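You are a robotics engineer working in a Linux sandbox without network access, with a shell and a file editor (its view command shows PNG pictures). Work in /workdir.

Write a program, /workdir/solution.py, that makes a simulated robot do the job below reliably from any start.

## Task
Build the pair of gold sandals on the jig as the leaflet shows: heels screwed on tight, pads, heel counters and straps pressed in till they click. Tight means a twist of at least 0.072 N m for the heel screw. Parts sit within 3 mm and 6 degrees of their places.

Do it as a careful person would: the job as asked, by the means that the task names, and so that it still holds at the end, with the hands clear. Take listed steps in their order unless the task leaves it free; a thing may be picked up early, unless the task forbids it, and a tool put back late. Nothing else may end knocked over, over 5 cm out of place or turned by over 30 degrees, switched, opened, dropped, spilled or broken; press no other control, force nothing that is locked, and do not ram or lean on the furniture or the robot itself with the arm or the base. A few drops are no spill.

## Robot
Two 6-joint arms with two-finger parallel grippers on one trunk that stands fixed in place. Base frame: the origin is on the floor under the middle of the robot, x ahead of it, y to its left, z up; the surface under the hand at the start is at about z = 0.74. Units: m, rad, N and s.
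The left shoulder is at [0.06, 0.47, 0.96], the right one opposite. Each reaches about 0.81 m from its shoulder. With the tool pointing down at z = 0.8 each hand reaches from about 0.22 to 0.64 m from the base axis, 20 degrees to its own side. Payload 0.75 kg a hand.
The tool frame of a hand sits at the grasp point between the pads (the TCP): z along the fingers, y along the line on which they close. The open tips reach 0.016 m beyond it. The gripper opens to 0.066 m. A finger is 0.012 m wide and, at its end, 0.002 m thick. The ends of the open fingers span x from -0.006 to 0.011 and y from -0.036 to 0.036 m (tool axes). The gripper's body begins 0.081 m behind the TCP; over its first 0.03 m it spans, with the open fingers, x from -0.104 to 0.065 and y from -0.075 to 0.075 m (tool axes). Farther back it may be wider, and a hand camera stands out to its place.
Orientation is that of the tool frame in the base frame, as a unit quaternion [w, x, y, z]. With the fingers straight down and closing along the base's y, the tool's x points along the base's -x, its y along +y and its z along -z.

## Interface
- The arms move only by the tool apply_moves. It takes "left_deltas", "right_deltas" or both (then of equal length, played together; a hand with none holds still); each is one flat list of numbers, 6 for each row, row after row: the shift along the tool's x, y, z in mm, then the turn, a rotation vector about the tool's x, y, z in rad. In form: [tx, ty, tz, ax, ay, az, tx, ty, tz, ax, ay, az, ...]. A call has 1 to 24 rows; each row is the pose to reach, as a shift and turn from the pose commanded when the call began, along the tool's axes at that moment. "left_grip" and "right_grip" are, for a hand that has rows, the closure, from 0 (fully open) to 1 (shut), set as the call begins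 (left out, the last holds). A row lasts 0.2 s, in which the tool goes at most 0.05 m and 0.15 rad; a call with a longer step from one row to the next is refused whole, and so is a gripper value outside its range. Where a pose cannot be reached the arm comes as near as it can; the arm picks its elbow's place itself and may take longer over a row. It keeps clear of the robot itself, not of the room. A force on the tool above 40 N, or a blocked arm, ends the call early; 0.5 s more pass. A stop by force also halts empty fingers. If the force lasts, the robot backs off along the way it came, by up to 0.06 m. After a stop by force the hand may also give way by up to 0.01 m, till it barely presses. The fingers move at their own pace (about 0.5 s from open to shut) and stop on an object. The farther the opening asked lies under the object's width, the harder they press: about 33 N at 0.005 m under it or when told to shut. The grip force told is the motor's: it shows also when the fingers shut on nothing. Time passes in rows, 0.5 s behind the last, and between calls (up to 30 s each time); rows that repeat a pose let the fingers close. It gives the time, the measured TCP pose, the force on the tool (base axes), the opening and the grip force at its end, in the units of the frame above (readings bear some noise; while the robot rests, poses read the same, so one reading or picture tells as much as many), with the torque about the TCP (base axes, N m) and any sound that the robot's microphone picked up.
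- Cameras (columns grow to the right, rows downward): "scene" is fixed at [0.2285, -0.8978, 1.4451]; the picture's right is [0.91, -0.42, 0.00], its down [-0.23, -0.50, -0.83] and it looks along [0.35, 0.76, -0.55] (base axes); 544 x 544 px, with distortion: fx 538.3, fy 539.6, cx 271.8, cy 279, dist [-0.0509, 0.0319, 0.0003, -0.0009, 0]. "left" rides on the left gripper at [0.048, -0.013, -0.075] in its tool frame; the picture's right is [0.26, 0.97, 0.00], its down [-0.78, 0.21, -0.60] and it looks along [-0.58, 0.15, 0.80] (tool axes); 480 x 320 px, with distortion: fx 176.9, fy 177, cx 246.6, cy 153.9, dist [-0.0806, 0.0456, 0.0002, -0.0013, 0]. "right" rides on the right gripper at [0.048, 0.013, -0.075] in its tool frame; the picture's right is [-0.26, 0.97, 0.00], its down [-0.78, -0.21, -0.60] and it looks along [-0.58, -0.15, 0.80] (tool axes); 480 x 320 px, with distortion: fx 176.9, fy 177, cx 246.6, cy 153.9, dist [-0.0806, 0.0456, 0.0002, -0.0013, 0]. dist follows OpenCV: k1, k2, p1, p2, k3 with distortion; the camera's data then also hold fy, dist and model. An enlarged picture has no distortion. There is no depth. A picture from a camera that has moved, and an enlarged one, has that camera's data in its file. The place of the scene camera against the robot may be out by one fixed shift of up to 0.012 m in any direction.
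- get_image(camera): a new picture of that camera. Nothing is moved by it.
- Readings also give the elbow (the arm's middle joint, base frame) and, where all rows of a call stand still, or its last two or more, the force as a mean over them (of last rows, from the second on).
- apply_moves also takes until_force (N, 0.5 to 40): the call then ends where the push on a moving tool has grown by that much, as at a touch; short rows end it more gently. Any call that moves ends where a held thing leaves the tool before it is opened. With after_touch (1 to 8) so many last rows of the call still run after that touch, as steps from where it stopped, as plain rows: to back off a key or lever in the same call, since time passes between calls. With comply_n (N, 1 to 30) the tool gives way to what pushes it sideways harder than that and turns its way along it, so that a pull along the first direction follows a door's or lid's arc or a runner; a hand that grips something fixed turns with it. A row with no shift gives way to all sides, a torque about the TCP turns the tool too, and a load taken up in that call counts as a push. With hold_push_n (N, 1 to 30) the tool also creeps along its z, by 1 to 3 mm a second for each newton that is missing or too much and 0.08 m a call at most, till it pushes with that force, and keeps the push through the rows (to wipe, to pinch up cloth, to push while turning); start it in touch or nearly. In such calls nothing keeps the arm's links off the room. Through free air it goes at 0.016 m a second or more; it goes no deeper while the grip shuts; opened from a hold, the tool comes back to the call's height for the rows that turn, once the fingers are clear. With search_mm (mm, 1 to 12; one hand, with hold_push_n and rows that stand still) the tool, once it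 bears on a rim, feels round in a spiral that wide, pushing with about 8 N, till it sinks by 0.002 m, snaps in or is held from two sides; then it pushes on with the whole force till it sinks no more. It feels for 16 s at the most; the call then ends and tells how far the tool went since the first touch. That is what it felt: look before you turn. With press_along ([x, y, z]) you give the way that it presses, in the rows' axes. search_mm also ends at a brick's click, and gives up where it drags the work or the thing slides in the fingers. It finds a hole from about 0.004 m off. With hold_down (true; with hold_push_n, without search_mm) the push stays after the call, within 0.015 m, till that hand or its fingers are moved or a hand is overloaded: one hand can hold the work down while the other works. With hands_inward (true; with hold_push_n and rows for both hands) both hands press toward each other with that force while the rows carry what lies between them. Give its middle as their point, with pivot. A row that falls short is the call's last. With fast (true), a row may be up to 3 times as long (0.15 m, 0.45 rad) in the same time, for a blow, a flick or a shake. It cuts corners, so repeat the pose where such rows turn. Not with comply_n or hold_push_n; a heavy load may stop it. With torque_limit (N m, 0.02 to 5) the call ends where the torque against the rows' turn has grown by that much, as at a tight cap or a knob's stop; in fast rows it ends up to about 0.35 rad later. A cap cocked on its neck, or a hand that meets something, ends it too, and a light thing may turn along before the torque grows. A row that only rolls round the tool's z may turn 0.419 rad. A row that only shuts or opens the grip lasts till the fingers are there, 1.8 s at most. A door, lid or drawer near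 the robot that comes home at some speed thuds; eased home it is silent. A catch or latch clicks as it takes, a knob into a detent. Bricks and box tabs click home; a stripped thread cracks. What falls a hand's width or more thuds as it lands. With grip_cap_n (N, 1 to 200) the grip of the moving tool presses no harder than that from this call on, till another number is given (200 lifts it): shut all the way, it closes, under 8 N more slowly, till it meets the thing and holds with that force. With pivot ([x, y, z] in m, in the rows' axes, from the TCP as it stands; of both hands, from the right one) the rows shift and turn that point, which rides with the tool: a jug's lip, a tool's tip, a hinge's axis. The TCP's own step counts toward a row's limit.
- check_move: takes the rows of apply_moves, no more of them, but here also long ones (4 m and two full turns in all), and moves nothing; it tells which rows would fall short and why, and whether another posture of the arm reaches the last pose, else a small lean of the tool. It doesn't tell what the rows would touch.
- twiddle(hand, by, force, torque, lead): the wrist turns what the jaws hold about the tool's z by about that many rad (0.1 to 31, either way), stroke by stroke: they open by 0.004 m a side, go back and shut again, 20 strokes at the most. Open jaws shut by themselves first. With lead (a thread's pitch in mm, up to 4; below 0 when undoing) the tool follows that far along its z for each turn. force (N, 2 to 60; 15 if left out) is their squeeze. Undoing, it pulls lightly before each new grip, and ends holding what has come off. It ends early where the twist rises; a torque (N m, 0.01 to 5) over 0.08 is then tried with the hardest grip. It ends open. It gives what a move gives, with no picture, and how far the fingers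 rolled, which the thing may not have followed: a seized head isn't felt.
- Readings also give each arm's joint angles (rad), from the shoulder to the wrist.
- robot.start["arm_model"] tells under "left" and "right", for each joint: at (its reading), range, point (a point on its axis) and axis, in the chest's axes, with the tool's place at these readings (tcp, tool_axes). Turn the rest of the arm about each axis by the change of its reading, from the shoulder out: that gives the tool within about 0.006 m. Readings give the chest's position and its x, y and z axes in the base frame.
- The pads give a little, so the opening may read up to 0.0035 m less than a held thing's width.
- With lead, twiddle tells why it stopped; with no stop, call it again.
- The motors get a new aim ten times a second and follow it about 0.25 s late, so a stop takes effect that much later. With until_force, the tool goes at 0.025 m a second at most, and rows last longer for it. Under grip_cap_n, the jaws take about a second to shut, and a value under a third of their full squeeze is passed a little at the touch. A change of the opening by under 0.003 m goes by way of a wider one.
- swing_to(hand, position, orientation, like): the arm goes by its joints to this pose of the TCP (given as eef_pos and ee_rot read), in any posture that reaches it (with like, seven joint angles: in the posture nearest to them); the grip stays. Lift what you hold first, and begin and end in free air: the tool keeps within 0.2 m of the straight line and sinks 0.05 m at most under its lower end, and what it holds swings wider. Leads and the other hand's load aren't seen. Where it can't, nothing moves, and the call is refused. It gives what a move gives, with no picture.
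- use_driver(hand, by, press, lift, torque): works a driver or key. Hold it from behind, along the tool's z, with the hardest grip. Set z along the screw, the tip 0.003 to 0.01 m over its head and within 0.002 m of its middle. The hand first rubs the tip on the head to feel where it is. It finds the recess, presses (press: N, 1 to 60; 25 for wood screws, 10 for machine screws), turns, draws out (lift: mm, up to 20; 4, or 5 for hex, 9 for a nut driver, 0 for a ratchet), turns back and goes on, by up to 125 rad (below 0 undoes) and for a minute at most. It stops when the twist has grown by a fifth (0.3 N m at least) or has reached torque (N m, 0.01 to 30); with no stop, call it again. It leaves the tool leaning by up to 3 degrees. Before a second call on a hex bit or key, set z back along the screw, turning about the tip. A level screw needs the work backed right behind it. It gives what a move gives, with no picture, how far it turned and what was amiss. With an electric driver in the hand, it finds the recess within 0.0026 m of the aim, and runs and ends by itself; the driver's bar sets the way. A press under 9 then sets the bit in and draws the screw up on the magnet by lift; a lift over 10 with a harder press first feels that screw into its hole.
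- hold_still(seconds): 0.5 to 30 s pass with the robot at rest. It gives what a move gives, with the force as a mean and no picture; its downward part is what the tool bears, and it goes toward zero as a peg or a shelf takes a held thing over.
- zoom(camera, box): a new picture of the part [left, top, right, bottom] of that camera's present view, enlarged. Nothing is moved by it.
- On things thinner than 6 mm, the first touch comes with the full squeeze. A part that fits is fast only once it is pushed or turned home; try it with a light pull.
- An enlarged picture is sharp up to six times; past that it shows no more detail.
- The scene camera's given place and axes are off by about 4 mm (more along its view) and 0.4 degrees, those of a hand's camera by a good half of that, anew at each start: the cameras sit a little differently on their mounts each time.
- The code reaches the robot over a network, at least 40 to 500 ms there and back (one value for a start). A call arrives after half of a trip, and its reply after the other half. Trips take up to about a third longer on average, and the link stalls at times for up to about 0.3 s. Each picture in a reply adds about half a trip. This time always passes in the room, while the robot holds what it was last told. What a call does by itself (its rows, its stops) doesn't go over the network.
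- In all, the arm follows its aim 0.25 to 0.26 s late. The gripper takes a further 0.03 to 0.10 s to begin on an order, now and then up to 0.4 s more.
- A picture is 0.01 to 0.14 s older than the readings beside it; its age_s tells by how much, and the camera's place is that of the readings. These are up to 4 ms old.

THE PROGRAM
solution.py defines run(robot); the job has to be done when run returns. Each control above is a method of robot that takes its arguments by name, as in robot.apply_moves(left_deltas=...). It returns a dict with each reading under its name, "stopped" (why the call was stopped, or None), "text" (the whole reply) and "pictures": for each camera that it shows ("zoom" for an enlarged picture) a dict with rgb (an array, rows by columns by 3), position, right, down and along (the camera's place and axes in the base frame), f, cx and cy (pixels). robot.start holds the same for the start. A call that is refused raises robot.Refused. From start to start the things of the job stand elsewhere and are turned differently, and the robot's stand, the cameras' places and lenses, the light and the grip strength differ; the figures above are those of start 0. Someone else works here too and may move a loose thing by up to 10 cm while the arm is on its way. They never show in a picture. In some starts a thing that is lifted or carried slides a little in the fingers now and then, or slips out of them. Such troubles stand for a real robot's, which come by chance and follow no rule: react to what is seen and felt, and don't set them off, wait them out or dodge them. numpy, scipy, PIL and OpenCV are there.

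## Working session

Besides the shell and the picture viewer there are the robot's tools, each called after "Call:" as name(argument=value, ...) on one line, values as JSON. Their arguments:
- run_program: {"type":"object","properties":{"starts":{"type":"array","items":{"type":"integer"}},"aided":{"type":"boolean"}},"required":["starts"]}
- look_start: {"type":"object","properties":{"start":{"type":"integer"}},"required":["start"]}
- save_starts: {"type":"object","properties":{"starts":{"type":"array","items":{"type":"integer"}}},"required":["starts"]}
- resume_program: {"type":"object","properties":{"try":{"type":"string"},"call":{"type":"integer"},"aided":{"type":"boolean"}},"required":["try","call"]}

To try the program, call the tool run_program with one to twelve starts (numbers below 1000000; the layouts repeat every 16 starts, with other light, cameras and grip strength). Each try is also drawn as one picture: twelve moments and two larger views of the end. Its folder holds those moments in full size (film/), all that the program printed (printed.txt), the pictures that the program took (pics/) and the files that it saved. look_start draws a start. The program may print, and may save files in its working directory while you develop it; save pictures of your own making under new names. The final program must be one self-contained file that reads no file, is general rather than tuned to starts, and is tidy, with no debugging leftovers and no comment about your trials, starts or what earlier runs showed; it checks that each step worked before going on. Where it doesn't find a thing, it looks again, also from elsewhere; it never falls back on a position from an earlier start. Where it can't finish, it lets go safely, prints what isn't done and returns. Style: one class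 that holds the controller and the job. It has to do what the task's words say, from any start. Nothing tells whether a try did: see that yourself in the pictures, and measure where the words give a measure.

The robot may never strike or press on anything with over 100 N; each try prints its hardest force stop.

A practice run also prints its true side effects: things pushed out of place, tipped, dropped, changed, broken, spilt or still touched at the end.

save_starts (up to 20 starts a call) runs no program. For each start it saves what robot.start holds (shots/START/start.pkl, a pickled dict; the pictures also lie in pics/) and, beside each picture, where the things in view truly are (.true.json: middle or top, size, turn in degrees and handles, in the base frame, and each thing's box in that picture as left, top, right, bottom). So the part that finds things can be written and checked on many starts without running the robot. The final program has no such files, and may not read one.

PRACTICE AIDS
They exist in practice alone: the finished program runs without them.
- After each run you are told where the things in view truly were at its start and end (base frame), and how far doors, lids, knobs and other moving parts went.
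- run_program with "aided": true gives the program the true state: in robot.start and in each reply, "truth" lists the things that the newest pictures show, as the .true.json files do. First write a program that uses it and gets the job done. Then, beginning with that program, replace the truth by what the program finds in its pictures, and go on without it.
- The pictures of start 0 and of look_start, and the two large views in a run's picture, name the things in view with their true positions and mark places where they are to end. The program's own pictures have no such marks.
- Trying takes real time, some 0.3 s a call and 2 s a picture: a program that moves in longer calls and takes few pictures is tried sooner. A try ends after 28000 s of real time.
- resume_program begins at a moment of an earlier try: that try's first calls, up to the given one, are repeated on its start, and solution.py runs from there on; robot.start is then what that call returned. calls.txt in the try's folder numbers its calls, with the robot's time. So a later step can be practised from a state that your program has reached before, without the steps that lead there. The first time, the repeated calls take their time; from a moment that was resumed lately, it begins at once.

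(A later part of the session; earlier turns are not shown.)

```bash
cd /workdir; cat src/f_plan.py src/j_core.py
```

```text
from c_models import *  # DEV
from e_arm import *  # DEV


# ---------------------------------------------------------------- room to move

TIP = np.array([3.0, 0, 16.2]) * MM


def finger_balls():
    balls, z = [], 15.0
    while z > -75:
        x0, x1, inner, outer = (np.interp(-z, -FINGER[:, 0], column) for column in FINGER.T[1:])
        radius = (outer - inner) / 2
        across = np.linspace(x0 + 0.8 * radius, x1 - 0.8 * radius, round((x1 - x0) / radius / 1.5))
        balls += [(x, inner + radius, z, radius) for x in across]
        z -= 1.3 * radius
    return np.array(balls) * MM


FINGER_BALLS = finger_balls()
PALM_BALLS = MM * np.array([(0, y, -106, 27) for y in (-50, -17, 17, 50)]
                           + [(-45, 0, -106, 27), (-80, 0, -106, 28), (54, 13, -87, 20), (54, -13, -87, 20),
                              (0, 0, -140, 42), (0, 0, -175, 42), (0, 0, -205, 45)])


def hand_balls(gap):
    """Balls (x, y, z, radius) that fill the gripper at this opening, in tool axes."""
    finger = FINGER_BALLS + (0, gap / 2, 0, 0)
    return np.vstack([finger, finger * (1, -1, 1, 1), PALM_BALLS])


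def carried(frames, balls):
    """Balls moved into one frame or into each of many."""
    centres = balls[..., :3] @ np.swapaxes(frames[..., :3, :3], -1, -2) + frames[..., None, :3, 3]
    return np.concatenate([centres, np.broadcast_to(balls[..., 3:], centres.shape[:-1] + (1,))], -1)


def arm_balls(arm, joints):
    """Balls that fill the arm, its gripper and what that holds."""
    tool, _, points = chain(arm.hand, joints + arm.bias[:6])
    balls = hand_balls(arm.gap)
    if arm.held is not None:
        balls = np.vstack([balls, carried(arm.held.local, arm.held.shape.balls)])
    links = np.vstack([np.linspace(points[0], points[2], 5), np.linspace(points[2], points[3], 8)])
    return carried(shifted(arm.base, arm.bias[12:]), np.vstack([carried(tool, balls), level(links, 0.045)]))


def skinned(shape):
    """The shape with points on its skin, so that distances to it are exact."""
    shape.tree = cKDTree(scatter(shape, int(shape.area.sum() / MM ** 2))[0])
    shape.boxes = np.array([(shape.points.min(0), shape.points.max(0))])
    shape.balls = level(scatter(shape, int(shape.area.sum() / (9 * MM) ** 2) + 10)[0], 2 * MM)
    return shape


def room(balls, bodies, enough):
    """The least distance from each set of balls to the bodies, up to what is enough."""
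    flat = balls.reshape(-1, 4)
    least = np.full(len(flat), enough)
    for body in bodies if len(flat) else ():
        centres, boxes = apply(inv(world(body)), flat[:, :3]).T, body.shape.boxes[..., None]
        whole = np.maximum(boxes[:, 0].min(0) - centres, centres - boxes[:, 1].max(0))
        near = np.flatnonzero(whole.max(0) - flat[:, 3] < least)
        centres = centres[:, near]
        if body.shape.tree is not None:
            distance = body.shape.tree.query(centres.T, eps=0.03)[0]
        else:
            beyond = np.maximum(boxes[:, 0] - centres, centres - boxes[:, 1])
            distance = (np.linalg.norm(np.maximum(beyond, 0), axis=1) + np.minimum(beyond.max(1), 0)).min(0)
        least[near] = np.minimum(least[near], distance - flat[near, 3])
    return least.reshape(balls.shape[:-1]).min(-1)


def between(balls, others):
    """The least distance from each set of balls to some other balls."""
    others = others[others[:, 3] > 4 * MM]
    square = (np.sum(balls[..., :3] ** 2, -1)[..., None] + np.sum(others[:, :3] ** 2, 1)
              - 2 * balls[..., :3] @ others[:, :3].T)
    return (np.sqrt(np.abs(square)) - others[:, 3] - balls[..., 3:]).min((-1, -2))


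# ---------------------------------------------------------------- ways to hold the parts

def around(count):
    return np.arange(count) * 2 * math.pi / count


def heading(angle):
    return np.array([math.cos(angle), math.sin(angle), 0])


def facing(z, y):
    """Axes with the given z, and y as near to the given one as can be."""
    x = unit(np.cross(y, z))
    return np.stack([x, np.cross(z, x), np.broadcast_to(z, x.shape)], -1)


def pinches(kind, side=1):
    """Where a part can be pinched: middle, closing line, width, opening, reach past it (mm), cost."""
    if kind == "heel":
        return [((0, 0, 39), heading(a * DEG), 47, 66, 6, abs(a - 90) / 200) for a in range(45, 136, 15)]
    if kind == "sole":
        edges, under = sole_profile()
        return [((x, side * edges(x).mean(), under(x) + 4), heading(90 * DEG + side * turn),
                 np.ptp(edges(x)), 66, 8, cost) for x, turn, cost in ((67, 0.03, 0), (25, 0, 1.5))]
    if kind == "screw":
        return [((0, 0, 2), heading(a), 9, 22, 3, 0) for a in around(24)[:12]]
    if kind == "pad":
        return [((0, 0, 3.2), heading(a), 29, 42, 2, 0) for a in around(24)[:12]]
    if kind == "counter":
        found = [((-1, 0, 16), EY, 53.6, 66, 5, 0)]
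        for along in (-0.7, -0.5, -0.25, 0, 0.25, 0.5, 0.7):
            up = 1 - 8 / counter_wall(along, 1.0)[2]
            point = counter_wall(along, up)
            normal = unit(np.cross(counter_wall(along + 0.01, up) - point,
                                   counter_wall(along, up + 0.01) - point))
            found.append((point - 1.7 * normal, normal, 3.6, 15, 4, 0.7))
        return found
    along = np.array([-0.8, -0.65, -0.5, -0.25, 0, 0.25, 0.5, 0.65, 0.8] if kind == "wide" else [-0.72, 0.72])
    found = [((0, 0, 8), EY, 56.4, 66, 4, 0)] if kind == "bow" else []
    for point, normal, half in zip(*arch(kind, along)):
        found.append((point - 1.7 * normal, normal, 3.6, 15, 4, 0.5))
        found.append((point - 1.6 * normal, EX, 2 * half, 2 * half + 14, 4, abs(point[1]) / 50))
    return found


def grasps_for(shape, spots):
    """All tool poses on a part that its own shape leaves room for."""
    rows = []
    for middle, line, width, opening, past, cost in spots:
        first = unit(np.cross(line, EZ) if abs(line[2]) < 0.9 else np.cross(line, EY))
        for angle, sign in itertools.product(around(32), (1, -1)):
            axes = facing(rot(line * angle) @ first, sign * line)
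            rows.append((pose(np.array(middle) * MM - axes @ (TIP - EZ * past * MM), axes),
                         width * MM, opening * MM, cost))
    tools, widths, openings, costs = map(np.array, zip(*rows))
    part = [node(np.eye(4), shape=shape)]
    shut, parted = (np.array([hand_balls(gap) for gap in gaps]) for gaps in (widths + 2 * MM, openings))
    good = room(carried(tools, shut), part, MM) > 0.2 * MM
    for back in (0, 0.01, 0.02, 0.035):
        good[good] = room(carried(tools[good] @ pose(-back * EZ), parted[good]), part, 2 * MM) > 1.5 * MM
    return Record(tools=tools[good], widths=widths[good], openings=openings[good], costs=costs[good],
                  balls=carried(tools[good], parted[good]))


def strain(arm, tools):
    """A cost for holding the tool at these poses; infinite where the arm can't."""
    spare = leeway(joints_for(arm, tools))
    lean = np.arccos(np.clip(-tools[..., 2, 2], -1, 1))
    return np.where(spare > 0, 0.8 * lean ** 2 + 12 * np.maximum(0.3 - spare, 0) ** 2, np.inf)


def crowding(clear):
    """A cost for having so little room round the gripper."""
    return np.where(clear > 0.4 * MM, 1.5 * np.maximum(1 - clear / (6 * MM), 0) ** 2, np.inf)


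# ---------------------------------------------------------------- the controller and the job

PARKED = np.array([-0.3, -0.3, 1.6, 0, 1.75, 0])
TABLE_HEIGHT = 0.74
# Where the left camera looks on its round (x, y), and from where (azimuth, height).
TOUR = ((0, 0.28, 3.14, 1.2), (-0.1, 0.13, 2.2, 1.0), (0, 0, 2.0, 0.6), (-0.12, 0.1, 0.8, 1.1),
        (0.12, 0.3, 1.7, 1.0), (-0.08, 0.38, 0, 1.2), (0, 0.46, -1.5, 1.0), (0.2, 0.42, -2.5, 0.9),
        (0.17, 0.38, 2.6, 1.2))


class Trouble(Exception):
    """A step did not go as it should."""


def make_arm(hand):
    return Record(hand=hand, base=pose(shoulder_of(hand)), bias=np.zeros(15), sightings=[],
                  joints=None, aim=None, gap=WIDEST, held=None, slack=np.zeros((2, 6)))


def make_kinds():
    """For each kind of part: its shape, its grasps and the turns that leave it looking the same."""
    kinds = {}
    for name, shape, fold in (("heel", heel_shape(), 1), ("left sole", sole_shape(1), 1),
                              ("right sole", sole_shape(-1), 1), ("screw", screw_shape(), 24),
                              ("pad", pad_shape(), 24), ("counter", counter_shape(), 1),
                              ("wide", strap_shape("wide"), 2), ("bow", strap_shape("bow"), 2)):
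        spots = pinches(name.split()[-1], SIDE.get(name.split()[0]))
        kinds[name] = Record(name=name, shape=skinned(shape), grasps=grasps_for(shape, spots),
                             turns=np.array([pose(turn=EZ * angle) for angle in around(fold)]))
    return kinds


class Cobbler:
    """Builds the pair of sandals."""

    def __init__(self, robot):
        self.robot = robot
        self.arms = {hand: make_arm(hand) for hand in HANDS}
        self.kinds = make_kinds()
        self.table = node(np.eye(4), shape=table_shape())
        self.board = node(np.eye(4), shape=board_shape())
        self.jig = node(np.eye(4), shape=jig_shape())
        self.fixed = [self.table, self.board, self.jig,
                      node(pose((0, -0.378, 0.024)), shape=driver_shape()),
                      node(pose((0.2, 0, 0), EY * 35 * DEG), shape=leaflet_shape())]
        self.limbs = Record(fingers=[finger_shape(side) for side in (1, -1)], palm=palm_shape(),
                            lens=lens_shape(), link=link_shape())
        self.parts = []
        for hand in HANDS:
            self.add_part(hand + " sole", pose(np.array([-76, 180 * SIDE[hand], MAT_TOP]) * MM))
            self.add_part("pad", pose(np.array([-125, 285 * SIDE[hand], 17.7]) * MM))
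        self.clicks = 0
        self.note(robot.start)
        for arm in self.arms.values():
            arm.aim = arm.joints + lag(arm.hand, arm.joints)[0]

    def add_part(self, name, frame):
        kind = self.kinds[name]
        self.parts.append(node(frame, shape=kind.shape, kind=kind, fitted=False))
        return self.parts[-1]

    def bodies(self, *but):
        return [body for body in self.fixed + self.parts if not among(body, but)]

    def other(self, arm):
        return self.arms[OTHER[arm.hand]]

    # ------------------------------------------------------------ moving

    def note(self, reply):
        """Take in the readings of a reply."""
        for arm in self.arms.values():
            arm.joints, arm.gap = read_joints(arm.hand, reply), reply[arm.hand + "_finger_gap"]
            if arm.held is not None:
                arm.held.parent.local = tool_at(arm, arm.joints)
        self.clicks += "snap" in reply["text"]
        return reply

    def send(self, arm, aims, gap=None, **options):
        """Command a run of joint angles, one for each row."""
        poses = [forward(arm.hand, arm.aim)]
        for before, aim in zip([arm.aim] + list(aims), aims):
            shift, turn = apart(forward(arm.hand, aim), poses[-1])
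            cuts = int(max(shift / 0.047, turn / 0.142)) + 1
            poses += [forward(arm.hand, joints) for joints in np.linspace(before, aim, cuts + 1)[1:]]
        if gap is not None:
            options[arm.hand + "_grip"] = float(np.clip(1 - gap / WIDEST, 0, 1))
        for first in range(0, len(poses) - 1, 24):
            rows = inv(poses[first]) @ poses[first + 1:first + 25]
            options[arm.hand + "_deltas"] = [float(v) for row in rows for v in (*row[:3, 3] / MM, *rotvec(row))]
            reply = self.note(self.robot.apply_moves(**options))
            if reply["stopped"]:
                arm.aim = arm.joints
                return reply
        arm.aim = aims[-1]
        return reply

    def swing(self, arm, joints):
        """Go by the joints through free air. This also makes the commanded pose known again."""
        aim = joints + lag(arm.hand, joints)[0]
        tool = shifted(forward(arm.hand, aim), shoulder_of(arm.hand))
        x, y, z, w = Rotation.from_matrix(tool[:3, :3]).as_quat().tolist()
        self.note(self.robot.swing_to(hand=arm.hand, position=tool[:3, 3].tolist(),
                                      orientation=[w, x, y, z], like=np.insert(aim, 2, 0).tolist()))
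        arm.aim = aim

    def follow(self, arm, path, pace, gap=None):
        """Take the joints along a path, leading each by its sag and friction; pace is m a row."""
        path = np.vstack([arm.joints, path])
        tools = [forward(arm.hand, joints) for joints in path]
        strides = np.array([apart(a, b) for a, b in zip(tools, tools[1:])]) / (pace, min(8 * pace, 0.125))
        gone = np.r_[0, np.cumsum(strides.max(1) + 1e-9)]
        speeds = np.r_[0.5, np.ones(int(gone[-1])), 0.5, 0.25] if gone[-1] > 1 else np.ones(1)
        marks = np.r_[0, np.cumsum(speeds)] * gone[-1] / speeds.sum()
        rows = np.array([np.interp(marks, gone, column) for column in path.T]).T
        aims, way = [], np.zeros(6)
        for before, joints in zip(rows, rows[1:]):
            way = np.clip(way + (joints - before) / 0.0006, -1, 1)
            sag, friction = lag(arm.hand, joints)
            middle = joints + sag + arm.slack.mean(0)
            aims.append(middle + way * (friction + (arm.slack[1] - arm.slack[0]) / 2))
        reply = self.send(arm, aims + [aims[-1], middle], gap)
        short, run = path[-1] - arm.joints, rows[-1] - rows[max(len(rows) - 4, 0)]
        if np.abs(short).max() < 0.03 and not reply["stopped"]:
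            for k, sign in enumerate((-1, 1)):
                arm.slack[k] += 0.35 * np.clip(short, -0.008, 0.008) * (way == sign) * (run * sign > 0.008)
        return reply

    def line(self, arm, start, goal):
        """Joints along the straight line between two tool poses."""
        step = offset(goal, start)
        count = int(np.linalg.norm(step * (1, 1, 1, 0.2, 0.2, 0.2)) / 0.008) + 2
        return joints_for(arm, np.array([nudged(start, step * k) for k in np.linspace(0, 1, count)]))

    def glide(self, arm, goal, pace=0.01, gap=None):
        return self.follow(arm, self.line(arm, tool_at(arm, arm.joints), goal)[1:], pace, gap)

    def settle(self, arm, goal, within, points=(TIP,), tries=6):
        """Correct the tool till these points of it are within so many mm (level, height) of their goal."""
        for _ in range(tries):
            wrong = (apply(tool_at(arm, arm.joints), points) - apply(goal, points)) / MM
            if np.hypot(*wrong.T[:2]).max() < within[0] and np.abs(wrong[:, 2]).max() < within[1]:
                return True
            self.glide(arm, goal, 0.004)
        return False

    def nudge(self, arm, step, point, gap=None):
        """Move the command by a small shift, and a turn about a point of the tool (world axes)."""
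        lever = tool_at(arm, arm.joints)[:3, :3] @ point
        twist = np.array([step[:3] - np.cross(step[3:], lever), step[3:]]) @ arm.base[:3, :3]
        change = np.linalg.solve(jacobian(arm.hand, arm.joints + arm.bias[:6]), twist.ravel())
        return self.send(arm, [arm.aim + change], gap)

    def miss(self, arm, goal, point):
        """The step that would take a point of the tool, and its axes, to their goal."""
        return offset(goal @ pose(point), tool_at(arm, arm.joints) @ pose(point))

    def grip(self, arm, gap, **options):
        return self.send(arm, [arm.aim] * 2, gap, **options)

    def clearance(self, arm, path, enough):
        """The least room that the arm has, along a path of joints, from things and from the other arm."""
        balls = np.array([arm_balls(arm, joints) for joints in path])
        other = self.other(arm)
        return (room(balls, self.bodies(arm.held), enough).min(),
                between(balls, arm_balls(other, other.joints)).min())

    def raised(self, arm, joints, height):
        """The joints with the tool lifted to a height, and drawn in where the arm is stretched."""
        tool = tool_at(arm, joints)
        rise = max(height - tool[2, 3], 0)
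        inward = unit((arm.base[:3, 3] - tool[:3, 3]) * (1, 1, 0))
        options = joints_for(arm, np.array([shifted(tool, rise * (EZ + k * inward)) for k in (0, 0.3, 0.7)]))
        return np.clip(options[np.argmax(np.minimum(leeway(options), 0.05))], JOINT_LOW - 0.1, JOINT_HIGH + 0.1)

    def route(self, arm, goal):
        """The lowest clear path of joints to the goal, or None."""
        ends = np.array(self.clearance(arm, [arm.joints, goal], 0.025))
        wanted = np.minimum(np.maximum(ends - 3 * MM, (-np.inf, 0.015)), (0.02, 0.035))
        for detour, height in itertools.product((0, 0.35, 0.7, 1), (0, 0.11, 0.15, 0.2, 0.28)):
            corners = [arm.joints, self.raised(arm, arm.joints, height), self.raised(arm, goal, height), goal]
            if detour:
                corners[2:2] = [c + detour * (PARKED - c) * (1, 1, 1, 1, 1, 0) for c in corners[1:3]]
            path = np.vstack([np.linspace(a, b, 2 + int(np.abs((b - a) * (5, 5, 4, 2, 2, 1)).max() / 0.15))[1:]
                              for a, b in zip(corners, corners[1:])])
            if np.all(self.clearance(arm, path, 0.025) > wanted):
                return path
        return None

    def travel(self, arm, goal, gap=None):
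        """Go through free air to a tool pose; an idle other arm makes way if it has to."""
        path = self.route(arm, joints_for(arm, goal))
        if path is None and self.other(arm).held is None:
            self.park(self.other(arm))
            path = self.route(arm, joints_for(arm, goal))
        if path is None:
            raise Trouble("no clear way for the %s arm" % arm.hand)
        return self.follow(arm, path, 0.04 if arm.held is None else 0.025, gap)

    def park(self, arm):
        path = self.route(arm, PARKED)
        if path is not None:
            self.follow(arm, path, 0.04)
```

```bash
cd /workdir; cat src/k_see.py src/l_job.py exp/x1.py exp/x2.py exp/x4.py
```

```text
    # ------------------------------------------------------------ looking

    def blinds(self, arm, joints):
        """The arm's parts, as things that block a view."""
        tool = tool_at(arm, joints)
        shoulder, _, elbow, wrist = apply(shifted(arm.base, arm.bias[12:]),
                                          chain(arm.hand, joints + arm.bias[:6])[2][:4])
        return ([node(tool @ pose(EY * side * arm.gap / 2), shape=shape)
                 for side, shape in zip((1, -1), self.limbs.fingers)]
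                + [node(tool, shape=self.limbs.palm), node(tool @ mount_of(arm), shape=self.limbs.lens)]
                + [node(pose(a, facing(unit(b - a), EY + 0.1 * EX)), shape=self.limbs.link)
                   for a, b in ((shoulder, elbow), (elbow, wrist))])

    def snap(self, arm, point=None, radius=0.0):
        """A picture from a hand's camera: all of it, or enlarged round a point."""
        camera = tool_at(arm, arm.joints) @ mount_of(arm)
        lens = self.robot.start["pictures"][arm.hand]
        size = np.array(lens["rgb"].shape[1::-1])
        middle = half = size / 2
        if point is not None:
            seen = apply(inv(camera), point)
            scale = lens["f"] / max(seen[2], 0.02)
            half = half * np.clip(radius * scale / half[1], 1 / 6, 1)
            middle = np.clip(seen[:2] * scale * 0.985 + (lens["cx"], lens["cy"]), half, size - half)
        box = [int(v) for v in np.round(np.r_[middle - half, middle + half])]
        picture = self.robot.zoom(camera=arm.hand, box=box)["pictures"]["zoom"]
        view = make_view(picture, node(camera), [b for a in self.arms.values() for b in self.blinds(a, a.joints)])
        balance(view, self.bodies())
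        return view

    def lock_on(self, view, pivot, sigma):
        """Move a view's camera till the colours of the board lie where the picture shows them."""
        grid = np.stack(np.meshgrid(np.arange(-0.195, 0.2, 0.012), np.arange(-0.47, 0.47, 0.012)), -1)
        rays = unit(level(grid.reshape(-1, 2), 0) - 5 * EZ)
        depth, paint, _ = cast(5 * EZ, rays, self.bodies())
        plain = np.isin(paint, (TABLE, MAT, JIG, WHITE, WOOD, CREAM))
        step = search_pose(view, 5 * EZ + rays[plain] * depth[plain, None], paint[plain], pivot, sigma)
        view.camera.local = inv(nudged(pose(pivot), step) @ pose(-pivot)) @ view.camera.local
        balance(view, self.bodies())

    def find_board(self):
        """Place the board against the robot, roughly, with the scene camera."""
        height, width = self.robot.start["pictures"]["scene"]["rgb"].shape[:2]
        picture = self.robot.zoom(camera="scene", box=[0, 0, width, height])["pictures"]["zoom"]
        camera = pose(picture["position"], facing(unit(picture["along"]), picture["down"]))
        view = make_view(picture, node(shifted(camera, -TABLE_HEIGHT * EZ)))
        grid = np.stack(np.meshgrid(np.arange(0.1, 0.9, 0.01), np.arange(-0.7, 0.7, 0.01)), -1)
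        grid = level(grid.reshape(-1, 2), 0)
        green = lookup(paint_maps(view, [MAT], 1)[0], project(view, grid)[0]) > 0.6
        if green.sum() < 300:
            raise Trouble("the kit's board is not in sight")
        view.camera.local = shifted(view.camera.local, -np.percentile(grid[green], (3, 97), 0).mean(0))
        self.lock_on(view, np.zeros(3), (0.03, 0.04, 1e-4, 1e-4, 1e-4, 0.1))
        fit([view], self.landmarks(), self.bodies(), [loose(view.camera, spread((25, 25, 5), (0.3, 0.3, 1.5)))])
        for arm in self.arms.values():
            base = view.camera.local @ inv(camera)
            middle, turn = inv(base)[:3, 3], rot(EZ * rotvec(base)[2])
            arm.base = pose(turn @ (shoulder_of(arm.hand) - (*middle[:2], TABLE_HEIGHT)), turn)

    def landmarks(self):
        return [self.board, self.jig] + [p for p in self.parts if p.kind.name.endswith("sole") and not p.parent]

    def survey(self, arm):
        """A whole picture, from which the arm also learns how far out its readings are."""
        view = self.snap(arm)
        known = len(arm.sightings)
        if known < 2:
            self.lock_on(view, tool_at(arm, arm.joints)[:3, 3], [0.012] * 3 + [0.05] * 3)
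        result = fit([view], self.landmarks(), self.bodies(), [loose(view.camera, spread(10, 3) if known < 4 else spread(2, 0.6))],
                     (10, 5, 4) if known < 4 else (5, 4))
        if result.found.sum() > 200:
            doubt = 4 * result.covariance[0] + np.linalg.inv(spread(0.3, 0.08))
            arm.sightings.append((arm.joints, view.camera.local, np.linalg.inv(doubt)))
            calibrate(arm)
        view.found = result.found.sum()
        return view

    def look_from(self, arm, point, azimuth, height, distance):
        """Bring the camera as near as can be to this way of looking at a point."""
        wanted = heading(azimuth) * math.cos(height) + EZ * math.sin(height)
        tool = self.viewpoint(arm, point, lambda towards, far: 20 * abs(far - distance) - 10 * towards @ wanted)
        if tool is not None:
            self.travel(arm, tool, WIDEST)
        return tool is not None

    def tour(self, arm):
        """Pictures of this arm's half of the bench from all sides."""
        side = SIDE[arm.hand]
        return [self.survey(arm) for x, y, azimuth, height in TOUR
                if self.look_from(arm, (x, side * y, 0.03), side * azimuth, height, 0.25 if len(arm.sightings) > 2 else 0.31)]

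    def viewpoint(self, arm, points, liking, subject=None):
        """The best tool pose from which the camera sees these points, or None.

        liking(towards, distance) is the cost of looking from each direction and distance.
        """
        points = np.reshape(points, (-1, 3))
        azimuth, height, distance, roll = (v.ravel() for v in np.meshgrid(
            around(24), np.arange(15, 90, 14) * DEG, (0.16, 0.2, 0.25, 0.31, 0.38, 0.46), around(16)))
        towards = np.c_[np.cos(azimuth) * np.cos(height), np.sin(azimuth) * np.cos(height), np.sin(height)]
        cameras = np.tile(np.eye(4), (len(roll), 1, 1))
        cameras[:, :3, 3] = points.mean(0) + towards * distance[:, None]
        cameras[:, :3, :3] = (facing(-towards, -EZ) @ Rotation.from_rotvec(np.outer(roll, EZ)).as_matrix()
                              @ rot(-0.35 * EX))
        tools = cameras @ inv(mount_of(arm))
        joints = joints_for(arm, tools)
        cost = liking(towards, distance) + 0.25 * np.abs(joints - arm.joints).max(1)
        good = np.flatnonzero((leeway(joints) > 0.08) & (tools[:, 2, 3] > 0.06) & (cost < np.inf))
        other, best = self.other(arm), (np.inf, None)
        around_it = self.bodies(subject) + self.blinds(other, other.joints)
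        for k in good[np.argsort(cost[good])][:400]:
            if cost[k] > best[0]:
                break
            things, arms = self.clearance(arm, [joints[k]], 0.03)
            if things > 0.025 and arms > 0.045:
                eye = cameras[k, :3, 3]
                depth = cast(eye, unit(points - eye), around_it + self.blinds(arm, joints[k])[:2])[0]
                hidden = np.mean(depth < np.linalg.norm(points - eye, axis=1) - 3 * MM)
                if cost[k] + 4 * hidden < best[0] and self.route(arm, joints[k]) is not None:
                    best = (cost[k] + 4 * hidden, tools[k])
        return best[1]

    # ------------------------------------------------------------ handling

    def effort(self, arm, part, frames, exact=False):
        """For each pose of a part and each grasp, the cost of having the hand on it there."""
        grasps = part.kind.grasps
        tools = frames[:, None] @ grasps.tools
        cost = np.maximum(strain(arm, tools), strain(arm, tools @ pose(-0.04 * EZ)))
        for row, frame, these in zip(cost, frames, tools):
            some = np.flatnonzero(row < np.inf)
            if exact:
                balls = carried(frame, grasps.balls[some])
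                back = level(these[some, :3, 2], 0)[:, None]
                clear = np.min([room(balls - k * back, self.bodies(part), 6 * MM) for k in (0, 0.015, 0.04)], 0)
            else:
                lowest = (grasps.balls[some, :, :3] @ frame[2, :3] - grasps.balls[some, :, 3]).min(1)
                clear = lowest - (part.shape.points @ frame[2, :3]).min()
            row[some] += crowding(clear)
        return cost
from lab import *
class X(Lab):
    def boot(s,S):
        s.from_truth(S)
        for a in s.arms.values(): s.survey(a)
        for a in s.arms.values(): s.swing(a,a.joints)
        for h in ('right','left'):
            a=s.arms[h]; k=SIDE[h]
            for y,az,el in((.3,3.14,1.2),(.15,k*2.2,1.),(.25,k*1.2,1.1),(.3,0,1.2),(.3,-k*1.5,1.1),(.0,k*2.,.6),(.05,k*2.6,1.2)):
                d=np.r_[heading(az)[:2]*np.cos(el),np.sin(el)]
                s.travel(a,s.viewpoint(a,(0,k*y,.02),lambda t,r:-10*t@d+abs(r-.25)*20)); s.survey(a)
            print(h,len(a.sightings),a.bias*1e3,a.slack*1e3)
    def best(s,part,goal,mask=0,hands=HANDS):
        g=part.kind.grasps; opts=[]
        for h in hands:
            a=s.arms[h]; c=s.effort(a,part,world(part)[None],True)+g.costs+mask+.1*abs(joints_for(a,world(part)@g.tools)[:,5]); G=goal@part.kind.turns
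            c=c+s.effort(a,part,G,True); k,i=np.unravel_index(np.argmin(c),c.shape); opts.append((c[k,i],h,i,G[k]))
        c,h,i,G=min(opts,key=lambda o:o[0]); print('best',part.kind.name,h,'cost %.2f'%c,'w',g.widths[i],'z',g.tools[i][:3,2],'y',g.tools[i][:3,1]); assert c<99
        return s.arms[h],i,G
    def mid(s,p): return apply(world(p),p.shape.middle)
    def refit(s,views,parts,sp=(3,6),reaches=(16,8,4),marks=()):
        old=[world(p) for p in parts]
        r=fit(views,list(parts)+list(marks),s.bodies(),[loose(p,spread(*sp)) for p in parts]+[loose(v.camera,spread(.3,.06)) for v in views],reaches)
        for k,p in enumerate(parts): print('  fit',p.kind.name,'share %.2f'%r.share[k],'moved',offset(world(p),old[k])*np.repeat([1e3,1/DEG],3),'sd',np.sqrt(np.diag(r.covariance[k]))[:3]*1e3)
        return r
    def take(s,a,p,i):
        g=p.kind.grasps; views=[]
        s.travel(a,s.viewpoint(a,s.mid(p),lambda t,r:abs(t[:,2]-.6)*5+r*10,p)); views.append(s.snap(a,s.mid(p),p.shape.radius+.01))
        s.travel(a,world(p)@g.tools[i]@pose(-.045*EZ),g.openings[i]); views.append(s.snap(a,s.mid(p),p.shape.radius+.01))
        s.refit(views,[p]); T=world(p)@g.tools[i]
        s.glide(a,T@pose(-.015*EZ)); s.glide(a,shifted(T,EZ*.001),.004); s.settle(a,T,(.7,.7)); r=s.grip(a,0); r=s.grip(a,0)
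        print('  gap %.1f of %.1f'%(a.gap*1e3,g.widths[i]*1e3),r[a.hand+'_finger_force'],'err',offset(tool_at(a,a.joints),T)*1e3)
        s.attach(a,p); a.opening=g.openings[i]; s.glide(a,shifted(T,EZ*.04))
    def attach(s,a,p): T=tool_at(a,a.joints); p.local=inv(T)@world(p); p.parent=node(T); a.held=p
    def release(s,a,back=.045):
        p=a.held; p.local=world(p); p.parent=None; a.held=None; s.grip(a,a.opening)
        if back: s.glide(a,tool_at(a,a.joints)@pose(-back*EZ))
    def hover(s,a,G,up,marks,rad=.04,at=None):
        p=a.held; b=s.other(a); at=G[:3,3] if at is None else at
        s.travel(a,shifted(G,EZ*(up+.025))@inv(p.local)); s.glide(a,shifted(G,EZ*up)@inv(p.local))
        own=unit((tool_at(a,a.joints)@mount_of(a))[:3,3]-at)
        s.travel(b,s.viewpoint(b,at+np.array([[0,0,.006],[0,0,up],[0,.02,up],[0,-.02,up]]),lambda t,r:abs(t[:,2]-.45)*5+r*6+3*(t@own)**2,p),WIDEST)
        views=[s.snap(x,at+EZ*(up+rad*.4),rad) for x in(a,b)]; s.refit(views,[p],marks=marks)
        for v in views: s.show(v,[p]+marks)
    def push(s,a,F,point=None,at=None,n=4):
        q=a.joints if at is None else joints_for(a,at); T=tool_at(a,q); lever=(apply(T,TIP) if point is None else point)-T[:3,3]
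        tau=jacobian(a.hand,q+a.bias[:6]).T@np.r_[F,np.cross(lever,F)]; sag,fr=lag(a.hand,q)
        return s.send(a,list(np.linspace(a.aim,q+sag+a.slack.mean(0)+tau/STIFFNESS,n+1)[1:]))
    def where(s,a,G,tag=''):
        r=s.robot.last; print('  ',tag,'off',offset(world(a.held),G)*np.repeat([1e3,1/DEG],3),'F',r[a.hand+'_contact_force'],'gap %.1f'%(a.gap*1e3))
    def creep(s,a,T,pt,upto=0,gate=0,most=45,quiet=False):
        stall=0; out=[]; sag,fr=lag(a.hand,a.joints); want=joints_for(a,shifted(tool_at(a,a.joints),-EZ*.002))-a.joints
        s.send(a,list(np.linspace(a.aim,a.joints+sag+a.slack.mean(0)+np.clip(want/.001,-1,1)*.8*(fr+(a.slack[1]-a.slack[0])/2),4)[1:]))
        for k in range(most):
            m=s.miss(a,T,pt); h=-m[2]/MM; out.append('(%.1f %.1f %.1f|%.0f)'%(*(-m[:3]*1e3),s.robot.last[a.hand+'_contact_force'][2]))
            if h<upto or stall>(4 if h<gate+2 else 12): break
            step=np.clip(.3*abs(h-gate),.8,2.5)
            if 0<h-gate<2.5 and np.hypot(*m[:2])>.55*MM: step=.25
            d=np.clip(m*.7,-np.repeat([.0015,.01],3),np.repeat([.0015,.01],3)); d[2]=-step*MM
            if h<gate-1.5: d[[0,1,3,4,5]]*=.3
            s.nudge(a,d,pt); stall=max(stall+step-(s.miss(a,T,pt)[2]-m[2])/MM,0)
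        if not quiet: print('  creep',' '.join(out),'rot',m[3:]/DEG)
    def find(s,n,k=0): return sorted([p for p in s.parts if p.kind.name==n and not p.fitted],key=lambda p:-world(p)[1,3])[k]
def run(robot):
    s=X(robot)
    try:
        s.boot(6); s.save('boot')
        for side in(1,):
            p=s.find('heel',1); a,i,G=s.best(p,pose((-.076,.055*side,.017))); s.take(a,p,i); s.hover(a,G,.014,[s.jig],.05); s.save('heel')
            n=s.robot.n; print(s.settle(a,shifted(G,EZ*.0075)@inv(p.local),(.4,.7),[p.local[:3,3]],12),s.robot.n-n); s.where(a,G)
            s.glide(a,shifted(G,-EZ*.001)@inv(p.local),.003); s.where(a,G); s.push(a,-EZ*5); s.where(a,G); s.push(a,EZ*0); s.where(a,G)
            s.release(a); views=[s.snap(x,s.mid(p),.045) for x in s.arms.values()]; s.refit(views,[p],marks=[s.jig]); print(s.tr('heel'),offset(world(p),G)*1e3); p.fitted=True
            for v in views: s.show(v,[p])
        s.save('heeled')
    finally: s.dump()
from x1 import *
def roll(s,a,by,step=.4,gap=None,**o):
    n=int(abs(by)/step)+1; o[a.hand+'_deltas']=[v for k in range(n) for v in(0,0,0,0,0,by*(k+1)/n)]
    if gap is not None: o[a.hand+'_grip']=1-gap/WIDEST
    r=s.note(s.robot.apply_moves(**o)); a.aim=a.joints if r['stopped'] else a.aim+np.r_[0,0,0,0,0,-SIDE[a.hand]*by]; return r
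def run(robot):
    s=X(robot); e=s.load('/workdir/runs/027_start6/ck_st.pkl'); G,p,R=e['G'],e['p'],e['R']
    try:
        sole=[p for p in s.parts if p.fitted and 'sole' in p.kind.name][0]; a=s.arms['left']; tip=EZ*.0162
        def look():
            views=[s.snap(x,G[:3,3],.02) for x in s.arms.values()]; s.refit(views,[p],marks=[sole]); print('screw at',offset(world(p),G)*np.repeat([1e3,1/DEG],3),s.tr('screw'),s.tr('heel'))
            for v in views: s.show(v,[])
        def st(tag): r=s.robot.last; print('   ',tag,((apply(tool_at(a,a.joints),tip)-G[:3,3])*1e3).round(1),'j6 %.3f lag %.0f'%(a.joints[5],(a.aim-a.joints)[5]*1e3),'Mz',r['left_moment'][2],'gap %.1f'%(a.gap*1e3),r['left_finger_force'])
        tip=np.array([.003,0,.0162]); s.push(a,-EZ*2)
        def turn(by,n):
            F=forward('left',a.aim); r=s.send(a,[inverse('left',F@pose(tip,EZ*by*(k+1)/n)@pose(-tip)) for k in range(n)]); st('turn %.2f'%by); print('       ',s.tr('screw')[-1],s.tr('heel')[0],s.tr('left sole'))
        turn(-.2,1); turn(1.2,8); turn(-.2,1); turn(1.2,8); turn(-.15,1); turn(1.2,8); turn(-.15,1); turn(1.4,10)
        for k in range(2): roll(s,a,.4,.41); st('fast'); print('       ',s.tr('screw')[-1],s.tr('heel')[0],s.tr('left sole'))
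        s.save('snug',G=G,p=p,R=R)
        for k in range(3): turn(-.05,1)
    finally: s.dump(2,.8)
from x1 import *
def put(s,p,G,gate,pt,marks,rad,mask=0):
    a,i,G=s.best(p,G,mask); s.take(a,p,i); s.hover(a,G,gate*MM+.012,marks,rad); s.save(p.kind.name+'_h',G=G)
    s.creep(a,G@inv(p.local),apply(p.local,pt),-.5,gate); s.save(p.kind.name+'_in',G=G); c=s.clicks; T=tool_at(a,a.joints)
    for F in (4,8,12,16,20,25):
        r=s.push(a,-EZ*F,G[:3,3]); s.where(a,G,F)
        if s.clicks>c or r['stopped']: break
    s.push(a,EZ*0); s.where(a,G); s.release(a); views=[s.snap(x,s.mid(p),rad) for x in s.arms.values()]; s.refit(views,[p],marks=marks); print('END',offset(world(p),G)*np.repeat([1e3,1/DEG],3),s.tr(p.kind.name)); p.fitted=True
    for v in views: s.show(v,[p])
    s.save(p.kind.name+'_end',G=G)
def run(robot):
    s=X(robot); e=s.load('/workdir/runs/028_start6/ck_snug.pkl'); G,p=e['G'],e['p']
    try:
        sole=[p for p in s.parts if p.fitted and 'sole' in p.kind.name][0]; a=s.arms['left']; s.grip(a,.02); s.glide(a,shifted(tool_at(a,a.joints),EZ*.04)); s.arms['right'].slack*=0
        s.refit([s.snap(x,G[:3,3],.08) for x in s.arms.values()],[sole],marks=[s.jig]); p.local=world(sole)@pose(EZ*.053)
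        put(s,s.find('pad'),world(sole)@pose(EZ*.053),4,(0,0,0),[sole],.03)
        put(s,s.find('wide'),world(sole)@pose((.124,0,.0112)),6.4,(0,0,-.006),[sole],.045)
        put(s,s.find('bow'),world(sole)@pose((.168,0,.008)),6.4,(0,0,-.006),[sole],.045)
    finally: s.dump(4,.7)
```

```bash
cd /workdir; cat exp/dev.py exp/lab.py exp/t.py exp/reach.py tools/build.py exp/x3.py; ls tools shots shots/0 shots/0/pics; df -h /workdir | tail -1
```

```text
import sys,pickle,time; sys.path[:0]=['/workdir/src','/workdir/tools']
from d_vision import *
from mont import mont
np.set_printoptions(precision=2,suppress=True,linewidth=200)
def fat(p):
    p=dict(p); p['rgb']=cv2.imdecode(p['png'],1); return p
def slim(p):
    p=dict(p); p['png']=cv2.imencode('.png',p.pop('rgb'))[1]; return p
def campose(p):
    R=np.array([p['right'],p['down'],p['along']]).T; u,_,vt=np.linalg.svd(R); return pose(p['position'],u@vt)
def draw(view,targets,bodies,scale=1,spacing=3):
    im=cv2.resize(view.rgb[...,::-1],None,fx=scale,fy=scale,interpolation=cv2.INTER_CUBIC)
    for b in targets:
        t=outline(view,b,bodies,spacing)
        if not len(t.points): continue
        find_edges(t,4); s=edge_errors(t,.8).sure
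        for p,k in zip(t.pixels,s):
            cv2.circle(im,tuple(int(round(v*16)) for v in (p+.5)*scale-.5),10,(255,0,0) if k>.4 else (0,0,255),-1,cv2.LINE_AA,4)
    return im
def shapefit(groups,params,builders,reaches,prior=3.,fixed=(),verbose=True):
    """groups: list of (views,targets,bodies,free); builders: list of (fn(params)->pieces, [bodies])"""
    keys=[(k,i) for k in params if k not in fixed for i in range(np.size(params[k]))]
    for k in params: params[k]=np.array(params[k],float)
    p0={k:v.copy() for k,v in params.items()}
    pts=lambda fn:np.vstack([p.points for p in fn(params)])
    free=[]
    for g in groups:
        for f in g[3]:
            if not among(f,free): free.append(f)
    idx={id(f.frame):k for k,f in enumerate(free)}
    n=len(keys); size=n+6*len(free)
    for reach in reaches:
        D={}
        for fn,bs in builders:
            m=mesh(*fn(params)); base=m.points; d=np.zeros(base.shape+(n,),np.float32)
            for j,(k,i) in enumerate(keys):
                params[k].flat[i]+=.01; d[...,j]=(pts(fn)-base)/.01; params[k].flat[i]-=.01
            for b in bs: b.shape=m; D[id(b)]=d
        traces=[outline(v,b,g[2],4) for g in groups for v in g[0] for b in g[1]]
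        traces=[find_edges(t,reach) for t in traces if len(t.points)]
        for blur in np.geomspace(reach/2,max(reach/7,.6),4):
            N=np.zeros((size,size)); r=np.zeros(size); ss=sw=sn=0
            for j,(k,i) in enumerate(keys): N[j,j]=prior**-2; r[j]=(p0[k].flat[i]-params[k].flat[i])/prior**2
            for k,f in enumerate(free):
                b=slice(n+6*k,n+6*k+6); N[b,b]=f.information; r[b]=f.information@offset(f.about,f.frame.local)
            for t in traces:
                s=edge_errors(t,blur); cols=[];rows=[]
                if id(t.body) in D:
                    a,b=t.body.shape.ends[t.edge].T; d=D[id(t.body)]
                    pl=s.pull@world(t.body)[:3,:3]; rows.append(np.einsum('ni,nij->nj',pl*(1-t.along[:,None]),d[a])+np.einsum('ni,nij->nj',pl*t.along[:,None],d[b])); cols+=list(range(n))
                sg={}
                for fr in lineage(t.body): sg[id(fr)]=[fr,1]
                for fr in lineage(t.view.camera): sg.setdefault(id(fr),[fr,0])[1]-=1
                for i,(fr,g) in sg.items():
                    if g and i in idx: rows.append(g*levers(fr,s.points,s.pull)); cols+=list(range(n+6*idx[i],n+6*idx[i]+6))
                if not rows: continue
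                A=np.hstack(rows); w=.5*s.sure*t.trust/s.spread**2
                N[np.ix_(cols,cols)]+=A.T@(A*w[:,None]); r[cols]+=A.T@(w*s.error); ss+=np.sum(s.sure*s.error**2); sw+=s.sure.sum(); sn+=len(w)
            x=np.linalg.solve(N,r)
            for j,(k,i) in enumerate(keys): params[k].flat[i]+=x[j]
            for k,f in enumerate(free): f.frame.local=nudged(f.frame.local,x[n+6*k:n+6*k+6])
            for t in traces:
                if id(t.body) in D:
                    a,b=t.body.shape.ends[t.edge].T; d=D[id(t.body)]@x[:n]; t.points=t.points+d[a]*(1-t.along[:,None])+d[b]*t.along[:,None]
        if verbose: print('reach',reach,'rms %.3f sure %.3f n %d'%(np.sqrt(ss/sw),sw/sn,sn))
    for fn,bs in builders:
        m=mesh(*fn(params))
        for b in bs: b.shape=m
    return traces
def showp(P):
    for k,v in P.items(): print(k,'=',np.round(v,2).tolist(),end='; ')
    print()
def plot(panels,out,w=1000,h=130):
    im=np.full((len(panels)*h,w,3),255,np.uint8); cols=[(255,0,0),(0,0,255),(0,150,0),(0,140,255),(200,0,200),(0,0,0)]
    for k,(name,ys) in enumerate(panels):
        lo=min(np.min(y) for y in ys); hi=max(np.max(y) for y in ys)+1e-9; cv2.line(im,(0,k*h),(w,k*h),(0,0,0))
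        for y,c in zip(ys,cols):
            p=np.c_[60+np.arange(len(y))*(w-70)/len(y),k*h+h-6-(np.array(y)-lo)/(hi-lo)*(h-12)].astype(np.int32); cv2.polylines(im,[p],False,c,1,cv2.LINE_AA)
        for t,y in(('%.1f'%hi,14),(name,h//2),('%.1f'%lo,h-4)): cv2.putText(im,t,(2,k*h+y),0,.42,(0,0,0),1,cv2.LINE_AA)
    cv2.imwrite(out,im)
import json,glob
def truths(S):
    out={}
    for f in glob.glob(f'/workdir/shots/*/pics/000_*.true.json'):
        if int(f.split('/')[3])%16!=S%16: continue
        for t in json.load(open(f))['things']:
            if 'centre' in t: out[(t['name'],)+tuple(np.round(t['centre'],2))]=t
    B=np.array([t for t in out.values() if 'board' in t['name']][0]['centre']); B[2]=.74
    return B,list(out.values())
import os; os.environ['OMP_NUM_THREADS']='1'
from dev import *
from built import *
import built
cv2.setNumThreads(1)
NAMES={'block heel':'heel','heel counter':'counter','wide strap':'wide','bow strap':'bow','heel screw':'screw','heel pad':'pad','left sandal sole':'left sole','right sandal sole':'right sole'}
class Spy:
    def __init__(s,robot): s.r=robot; s.start=robot.start; s.Refused=robot.Refused; s.n=0; s.log=[]; s.last=robot.start; s.truth=robot.start.get('truth',[])
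    def __getattr__(s,k):
        def f(**a):
            s.n+=1; r=getattr(s.r,k)(**a)
            if 'truth' in r: s.truth=r['truth']
            if k!='zoom':
                s.last=r; s.log.append((s.n,k,a,{x:y for x,y in r.items() if x not in('pictures','truth')}))
                odd=[l for l in r['text'].split('\n') if not l.startswith(('left','right','clock','chest','stops so far'))]
                if odd or r['stopped']: print('   #%d %s:'%(s.n,k),' | '.join(odd)[:330])
            return r
        return f
class Fake:
    Refused=ValueError
    def __init__(s,S): s.start=pickle.load(open(f'/workdir/shots/{S}/start.pkl','rb'))
class Lab(Cobbler):
    def __init__(s,robot):
        super().__init__(Spy(robot)); s.ims=[]
    def save(s,tag,**extra):
        class P(pickle.Pickler):
            def persistent_id(_,o): return ids.get(id(o))
        ids={id(v):k for k,v in s.shared().items()}
        P(open('ck_%s.pkl'%tag,'wb')).dump(({k:v for k,v in s.__dict__.items() if k not in('robot','kinds','limbs','ims','fixed','table','board','jig')},s.robot.n,s.robot.start['pictures'],extra)); print('CK',tag,'call',s.robot.n)
    def shared(s):
        d={}
        for n,k in s.kinds.items(): d['k'+n]=k; d['s'+n]=k.shape
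        for i,b in enumerate(s.fixed): d['f%d'%i]=b
        for i,b in enumerate(s.limbs.fingers+[s.limbs.palm,s.limbs.lens,s.limbs.link]): d['l%d'%i]=b
        return d
    def load(s,f,note=True):
        class U(pickle.Unpickler):
            def persistent_load(_,k): return s.shared()[k]
        d,s.robot.n,s.robot.start['pictures'],extra=U(open(f,'rb')).load(); s.__dict__.update(d)
        if note: s.note(s.robot.start)
        return extra
    def from_truth(s,S):
        B,T=truths(S); s.B=B; s.parts=[]
        for a in s.arms.values(): a.base=pose(shoulder_of(a.hand)-B)
        for t in T:
            if t['name'] in NAMES:
                n=NAMES[t['name']]; R=rot(EZ*(t['yaw']+90)*DEG)@rot(-EY*t['tilt']*DEG); F=pose(t['centre']-B-R@s.kinds[n].shape.middle,R)
                if 'sole' in n: F=pose((-.076,SIDE[n.split()[0]]*.18,.009))
                if n=='pad': F[2,3]=.0175
                s.add_part(n,F)
    def tr(s,name): return [(((t['centre']-s.B)*1e3).round().astype(int).tolist(),t['yaw'],t['tilt']) for t in s.robot.truth if NAMES.get(t['name'])==name]
    def show(s,view,targets=()): s.ims.append(draw(view,targets,s.bodies(),spacing=5))
    def dump(s,cols=3,scale=.75):
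        if s.ims: mont(s.ims,'/workdir/tmp/a.png',cols,scale)
        pickle.dump(s.robot.log,open('log.pkl','wb'))
from x1 import *
def undist(p):
    K=np.array([[p['f'],0,p['cx']-.5],[0,p.get('fy',p['f']),p['cy']-.5],[0,0,1]]); K2=K.copy(); K2[1,1]=p['f']; p=dict(p); p['rgb']=cv2.undistort(p['rgb'],K,np.array(p.get('dist',[0]*5),float),None,K2); return p
s=X(Fake(0))
for S in sorted(int(f) for f in os.listdir('/workdir/shots')):
    F=Fake(S); s.robot=Spy(F); F.zoom=lambda camera,box:{'pictures':{'zoom':undist(F.start['pictures'][camera])}}
    s.arms={h:make_arm(h) for h in HANDS}; s.note(F.start); t=time.time(); s.find_board(); B,T=truths(S); a=s.arms['left']
    o=[(inv(a.base)[:3,3]+shoulder_of('left')-B)*1e3,rotvec(a.base)[2]/DEG]
    for a in s.arms.values(): o.append(int(s.survey(a).found))
    print(S,*o,'%.1f'%(time.time()-t),[(((t['centre']-B)*1e3).round(),t['yaw'],t.get('size')) for t in T if 'leaflet' in t['name']][:1])
from x1 import *
s=X(Fake(6))
SEAT={'heel':(0,0,0),'sole':(0,0,0),'screw':(0,0,58),'pad':(0,0,53.6),'counter':(0,0,53),'wide':(124,0,8.3),'bow':(168,0,8)}
for S in (0,1,2,4,5,6,10,12,15):
    B,_=truths(S); s.parts=[]; o=[]
    for a in s.arms.values(): a.base=pose(shoulder_of(a.hand)-B)
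    for n in SEAT:
        for side in HANDS:
            G=pose((np.array(SEAT[n])+(-76,55*SIDE[side],17))*MM); p=s.add_part(side+' sole' if n=='sole' else n,G); g=p.kind.grasps; t=[]
            for h in HANDS:
                c=s.effort(s.arms[h],p,G@p.kind.turns[:2],True)+g.costs; k,i=np.unravel_index(np.argmin(c),c.shape)
                t.append('-' if c[k,i]>99 else '%.1f/w%.0f/t%.0f'%(c[k,i],g.widths[i]*1e3,np.arccos(-g.tools[i][2,2])/DEG))
            o.append(n[:2]+side[0].upper()+' '+','.join(t))
    print(S,' | '.join(o))
import glob,sys
out=''
for f in sorted(glob.glob('/workdir/src/[a-z]_*.py')):
    t=''.join(l for l in open(f) if '# DEV' not in l)
    body=t.strip('\n')
    out+=('' if not out else '\n\n' if body.startswith('    ') else '\n\n\n')+body
open('/workdir/exp/built.py','w').write(out+'\n')
if len(sys.argv)>1:
    open('/workdir/solution.py','w').write(out+'\n' if sys.argv[1]=='final' else "import os; os.environ['OMP_NUM_THREADS']='1'\nimport sys; sys.path.insert(0,'/workdir/exp')\nfrom %s import run\n"%sys.argv[1])
from x1 import *
def trim(s,a,goal,pt,verbose,pen):
    W=1/np.array([.25e-3,.25e-3,.25e-3,.3*DEG,.3*DEG,.2*DEG]); way=np.zeros(6); out=[]
    for n in range(12):
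        q=a.joints.copy(); q[1]=joints_for(a,goal)[1]; T=tool_at(a,q); m=offset(goal@pose(pt),T@pose(pt))
        J=jacobian(a.hand,q); J[:3]+=np.cross(J[3:].T,T[:3,:3]@pt).T
        best=None
        for use in itertools.product((0,1),(1,),(0,1),(0,1),(0,1),(0,1)):
            d=np.linalg.lstsq(J*W[:,None]*use,m*W,rcond=None)[0]; c=np.sum(((J@d-m)*W)**2)+np.dot(use,pen)
            if sum(use)==1: out.append('%.1f'%(np.hypot(*(J@d-m)[:2])*1e3))
            if best is None or c<best[0]: best=(c,np.array(use),d)
        _,use,d=best; use[1]=0; d=d*use; out[-1]+='['+''.join(str(k+1) for k in range(6) if use[k])+']'
        sag,fr=lag(a.hand,a.joints); fr=fr*(1,1,1.5,1,1,1); mid=a.joints+sag+a.slack.mean(0); w=np.sign(d)
        aim=mid+w*np.maximum(w*(a.aim-mid),.7*fr)+d*.8; aim[1]=a.aim[1]
        if not use.any(): break
        q0=a.joints; s.send(a,[aim])
        if verbose: print('     want',d*1e3,'lead',(aim-mid)*1e3,'got',(a.joints-q0)*1e3)
    last=s.miss(a,goal,pt); k=0
    aim[1]=mid[1]+.7*fr[1]
    while True:
        aim=aim.copy(); aim[1]+=.006; s.send(a,list(np.linspace(a.aim,aim,4 if k==0 else 2)[1:])); m=s.miss(a,goal,pt); k+=1
        if m[2]>0: break
        last=m
    e=last+(m-last)*(-last[2])/(m[2]-last[2]); print(a.hand[0],' '.join(out),'| n',n,k,'err %.2f'%(np.hypot(*e[:2])*1e3),e[3:]/DEG); return np.hypot(*e[:2])*1e3,n+k
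def run(robot):
    s=X(robot); np.set_printoptions(precision=1); rg=np.random.default_rng(1); res=[]
    for i in range(8):
        for h in HANDS:
            a=s.arms[h]; k=SIDE[h]; p=np.array((.33,.06*k,.92) if i%2 else (.5,.1*k,.95)); d=unit((p-shoulder_of(h))*(1,1,0))
            G=pose(p,rot(np.cross(d,EZ)*(0 if i%2 else .7))@rot(EZ*rg.uniform(-.3,.3))@DOWN)
            if h=='right': continue
            if i==0: s.swing(s.arms['right'],PARKED); s.swing(a,a.joints)
            s.glide(a,shifted(G,EZ*.04),.03); s.glide(a,shifted(G,EZ*.009)); res.append(trim(s,a,G,TIP,i<2,(1.5,0,4,1.5,1.5,1.5)))
    print(np.mean(res,0))
shots:
0
1
10
11
12
13
14
15
2
3
4
5
6
7
8
9

shots/0:
pics
start.pkl

shots/0/pics:
000_left.json
000_left.png
000_left.true.json
000_right.json
000_right.png
000_right.true.json
000_scene.json
000_scene.png
000_scene.true.json

tools:
__pycache__
build.py
mont.py
/dev/vda        252G  2.0G   80G   3% /
```

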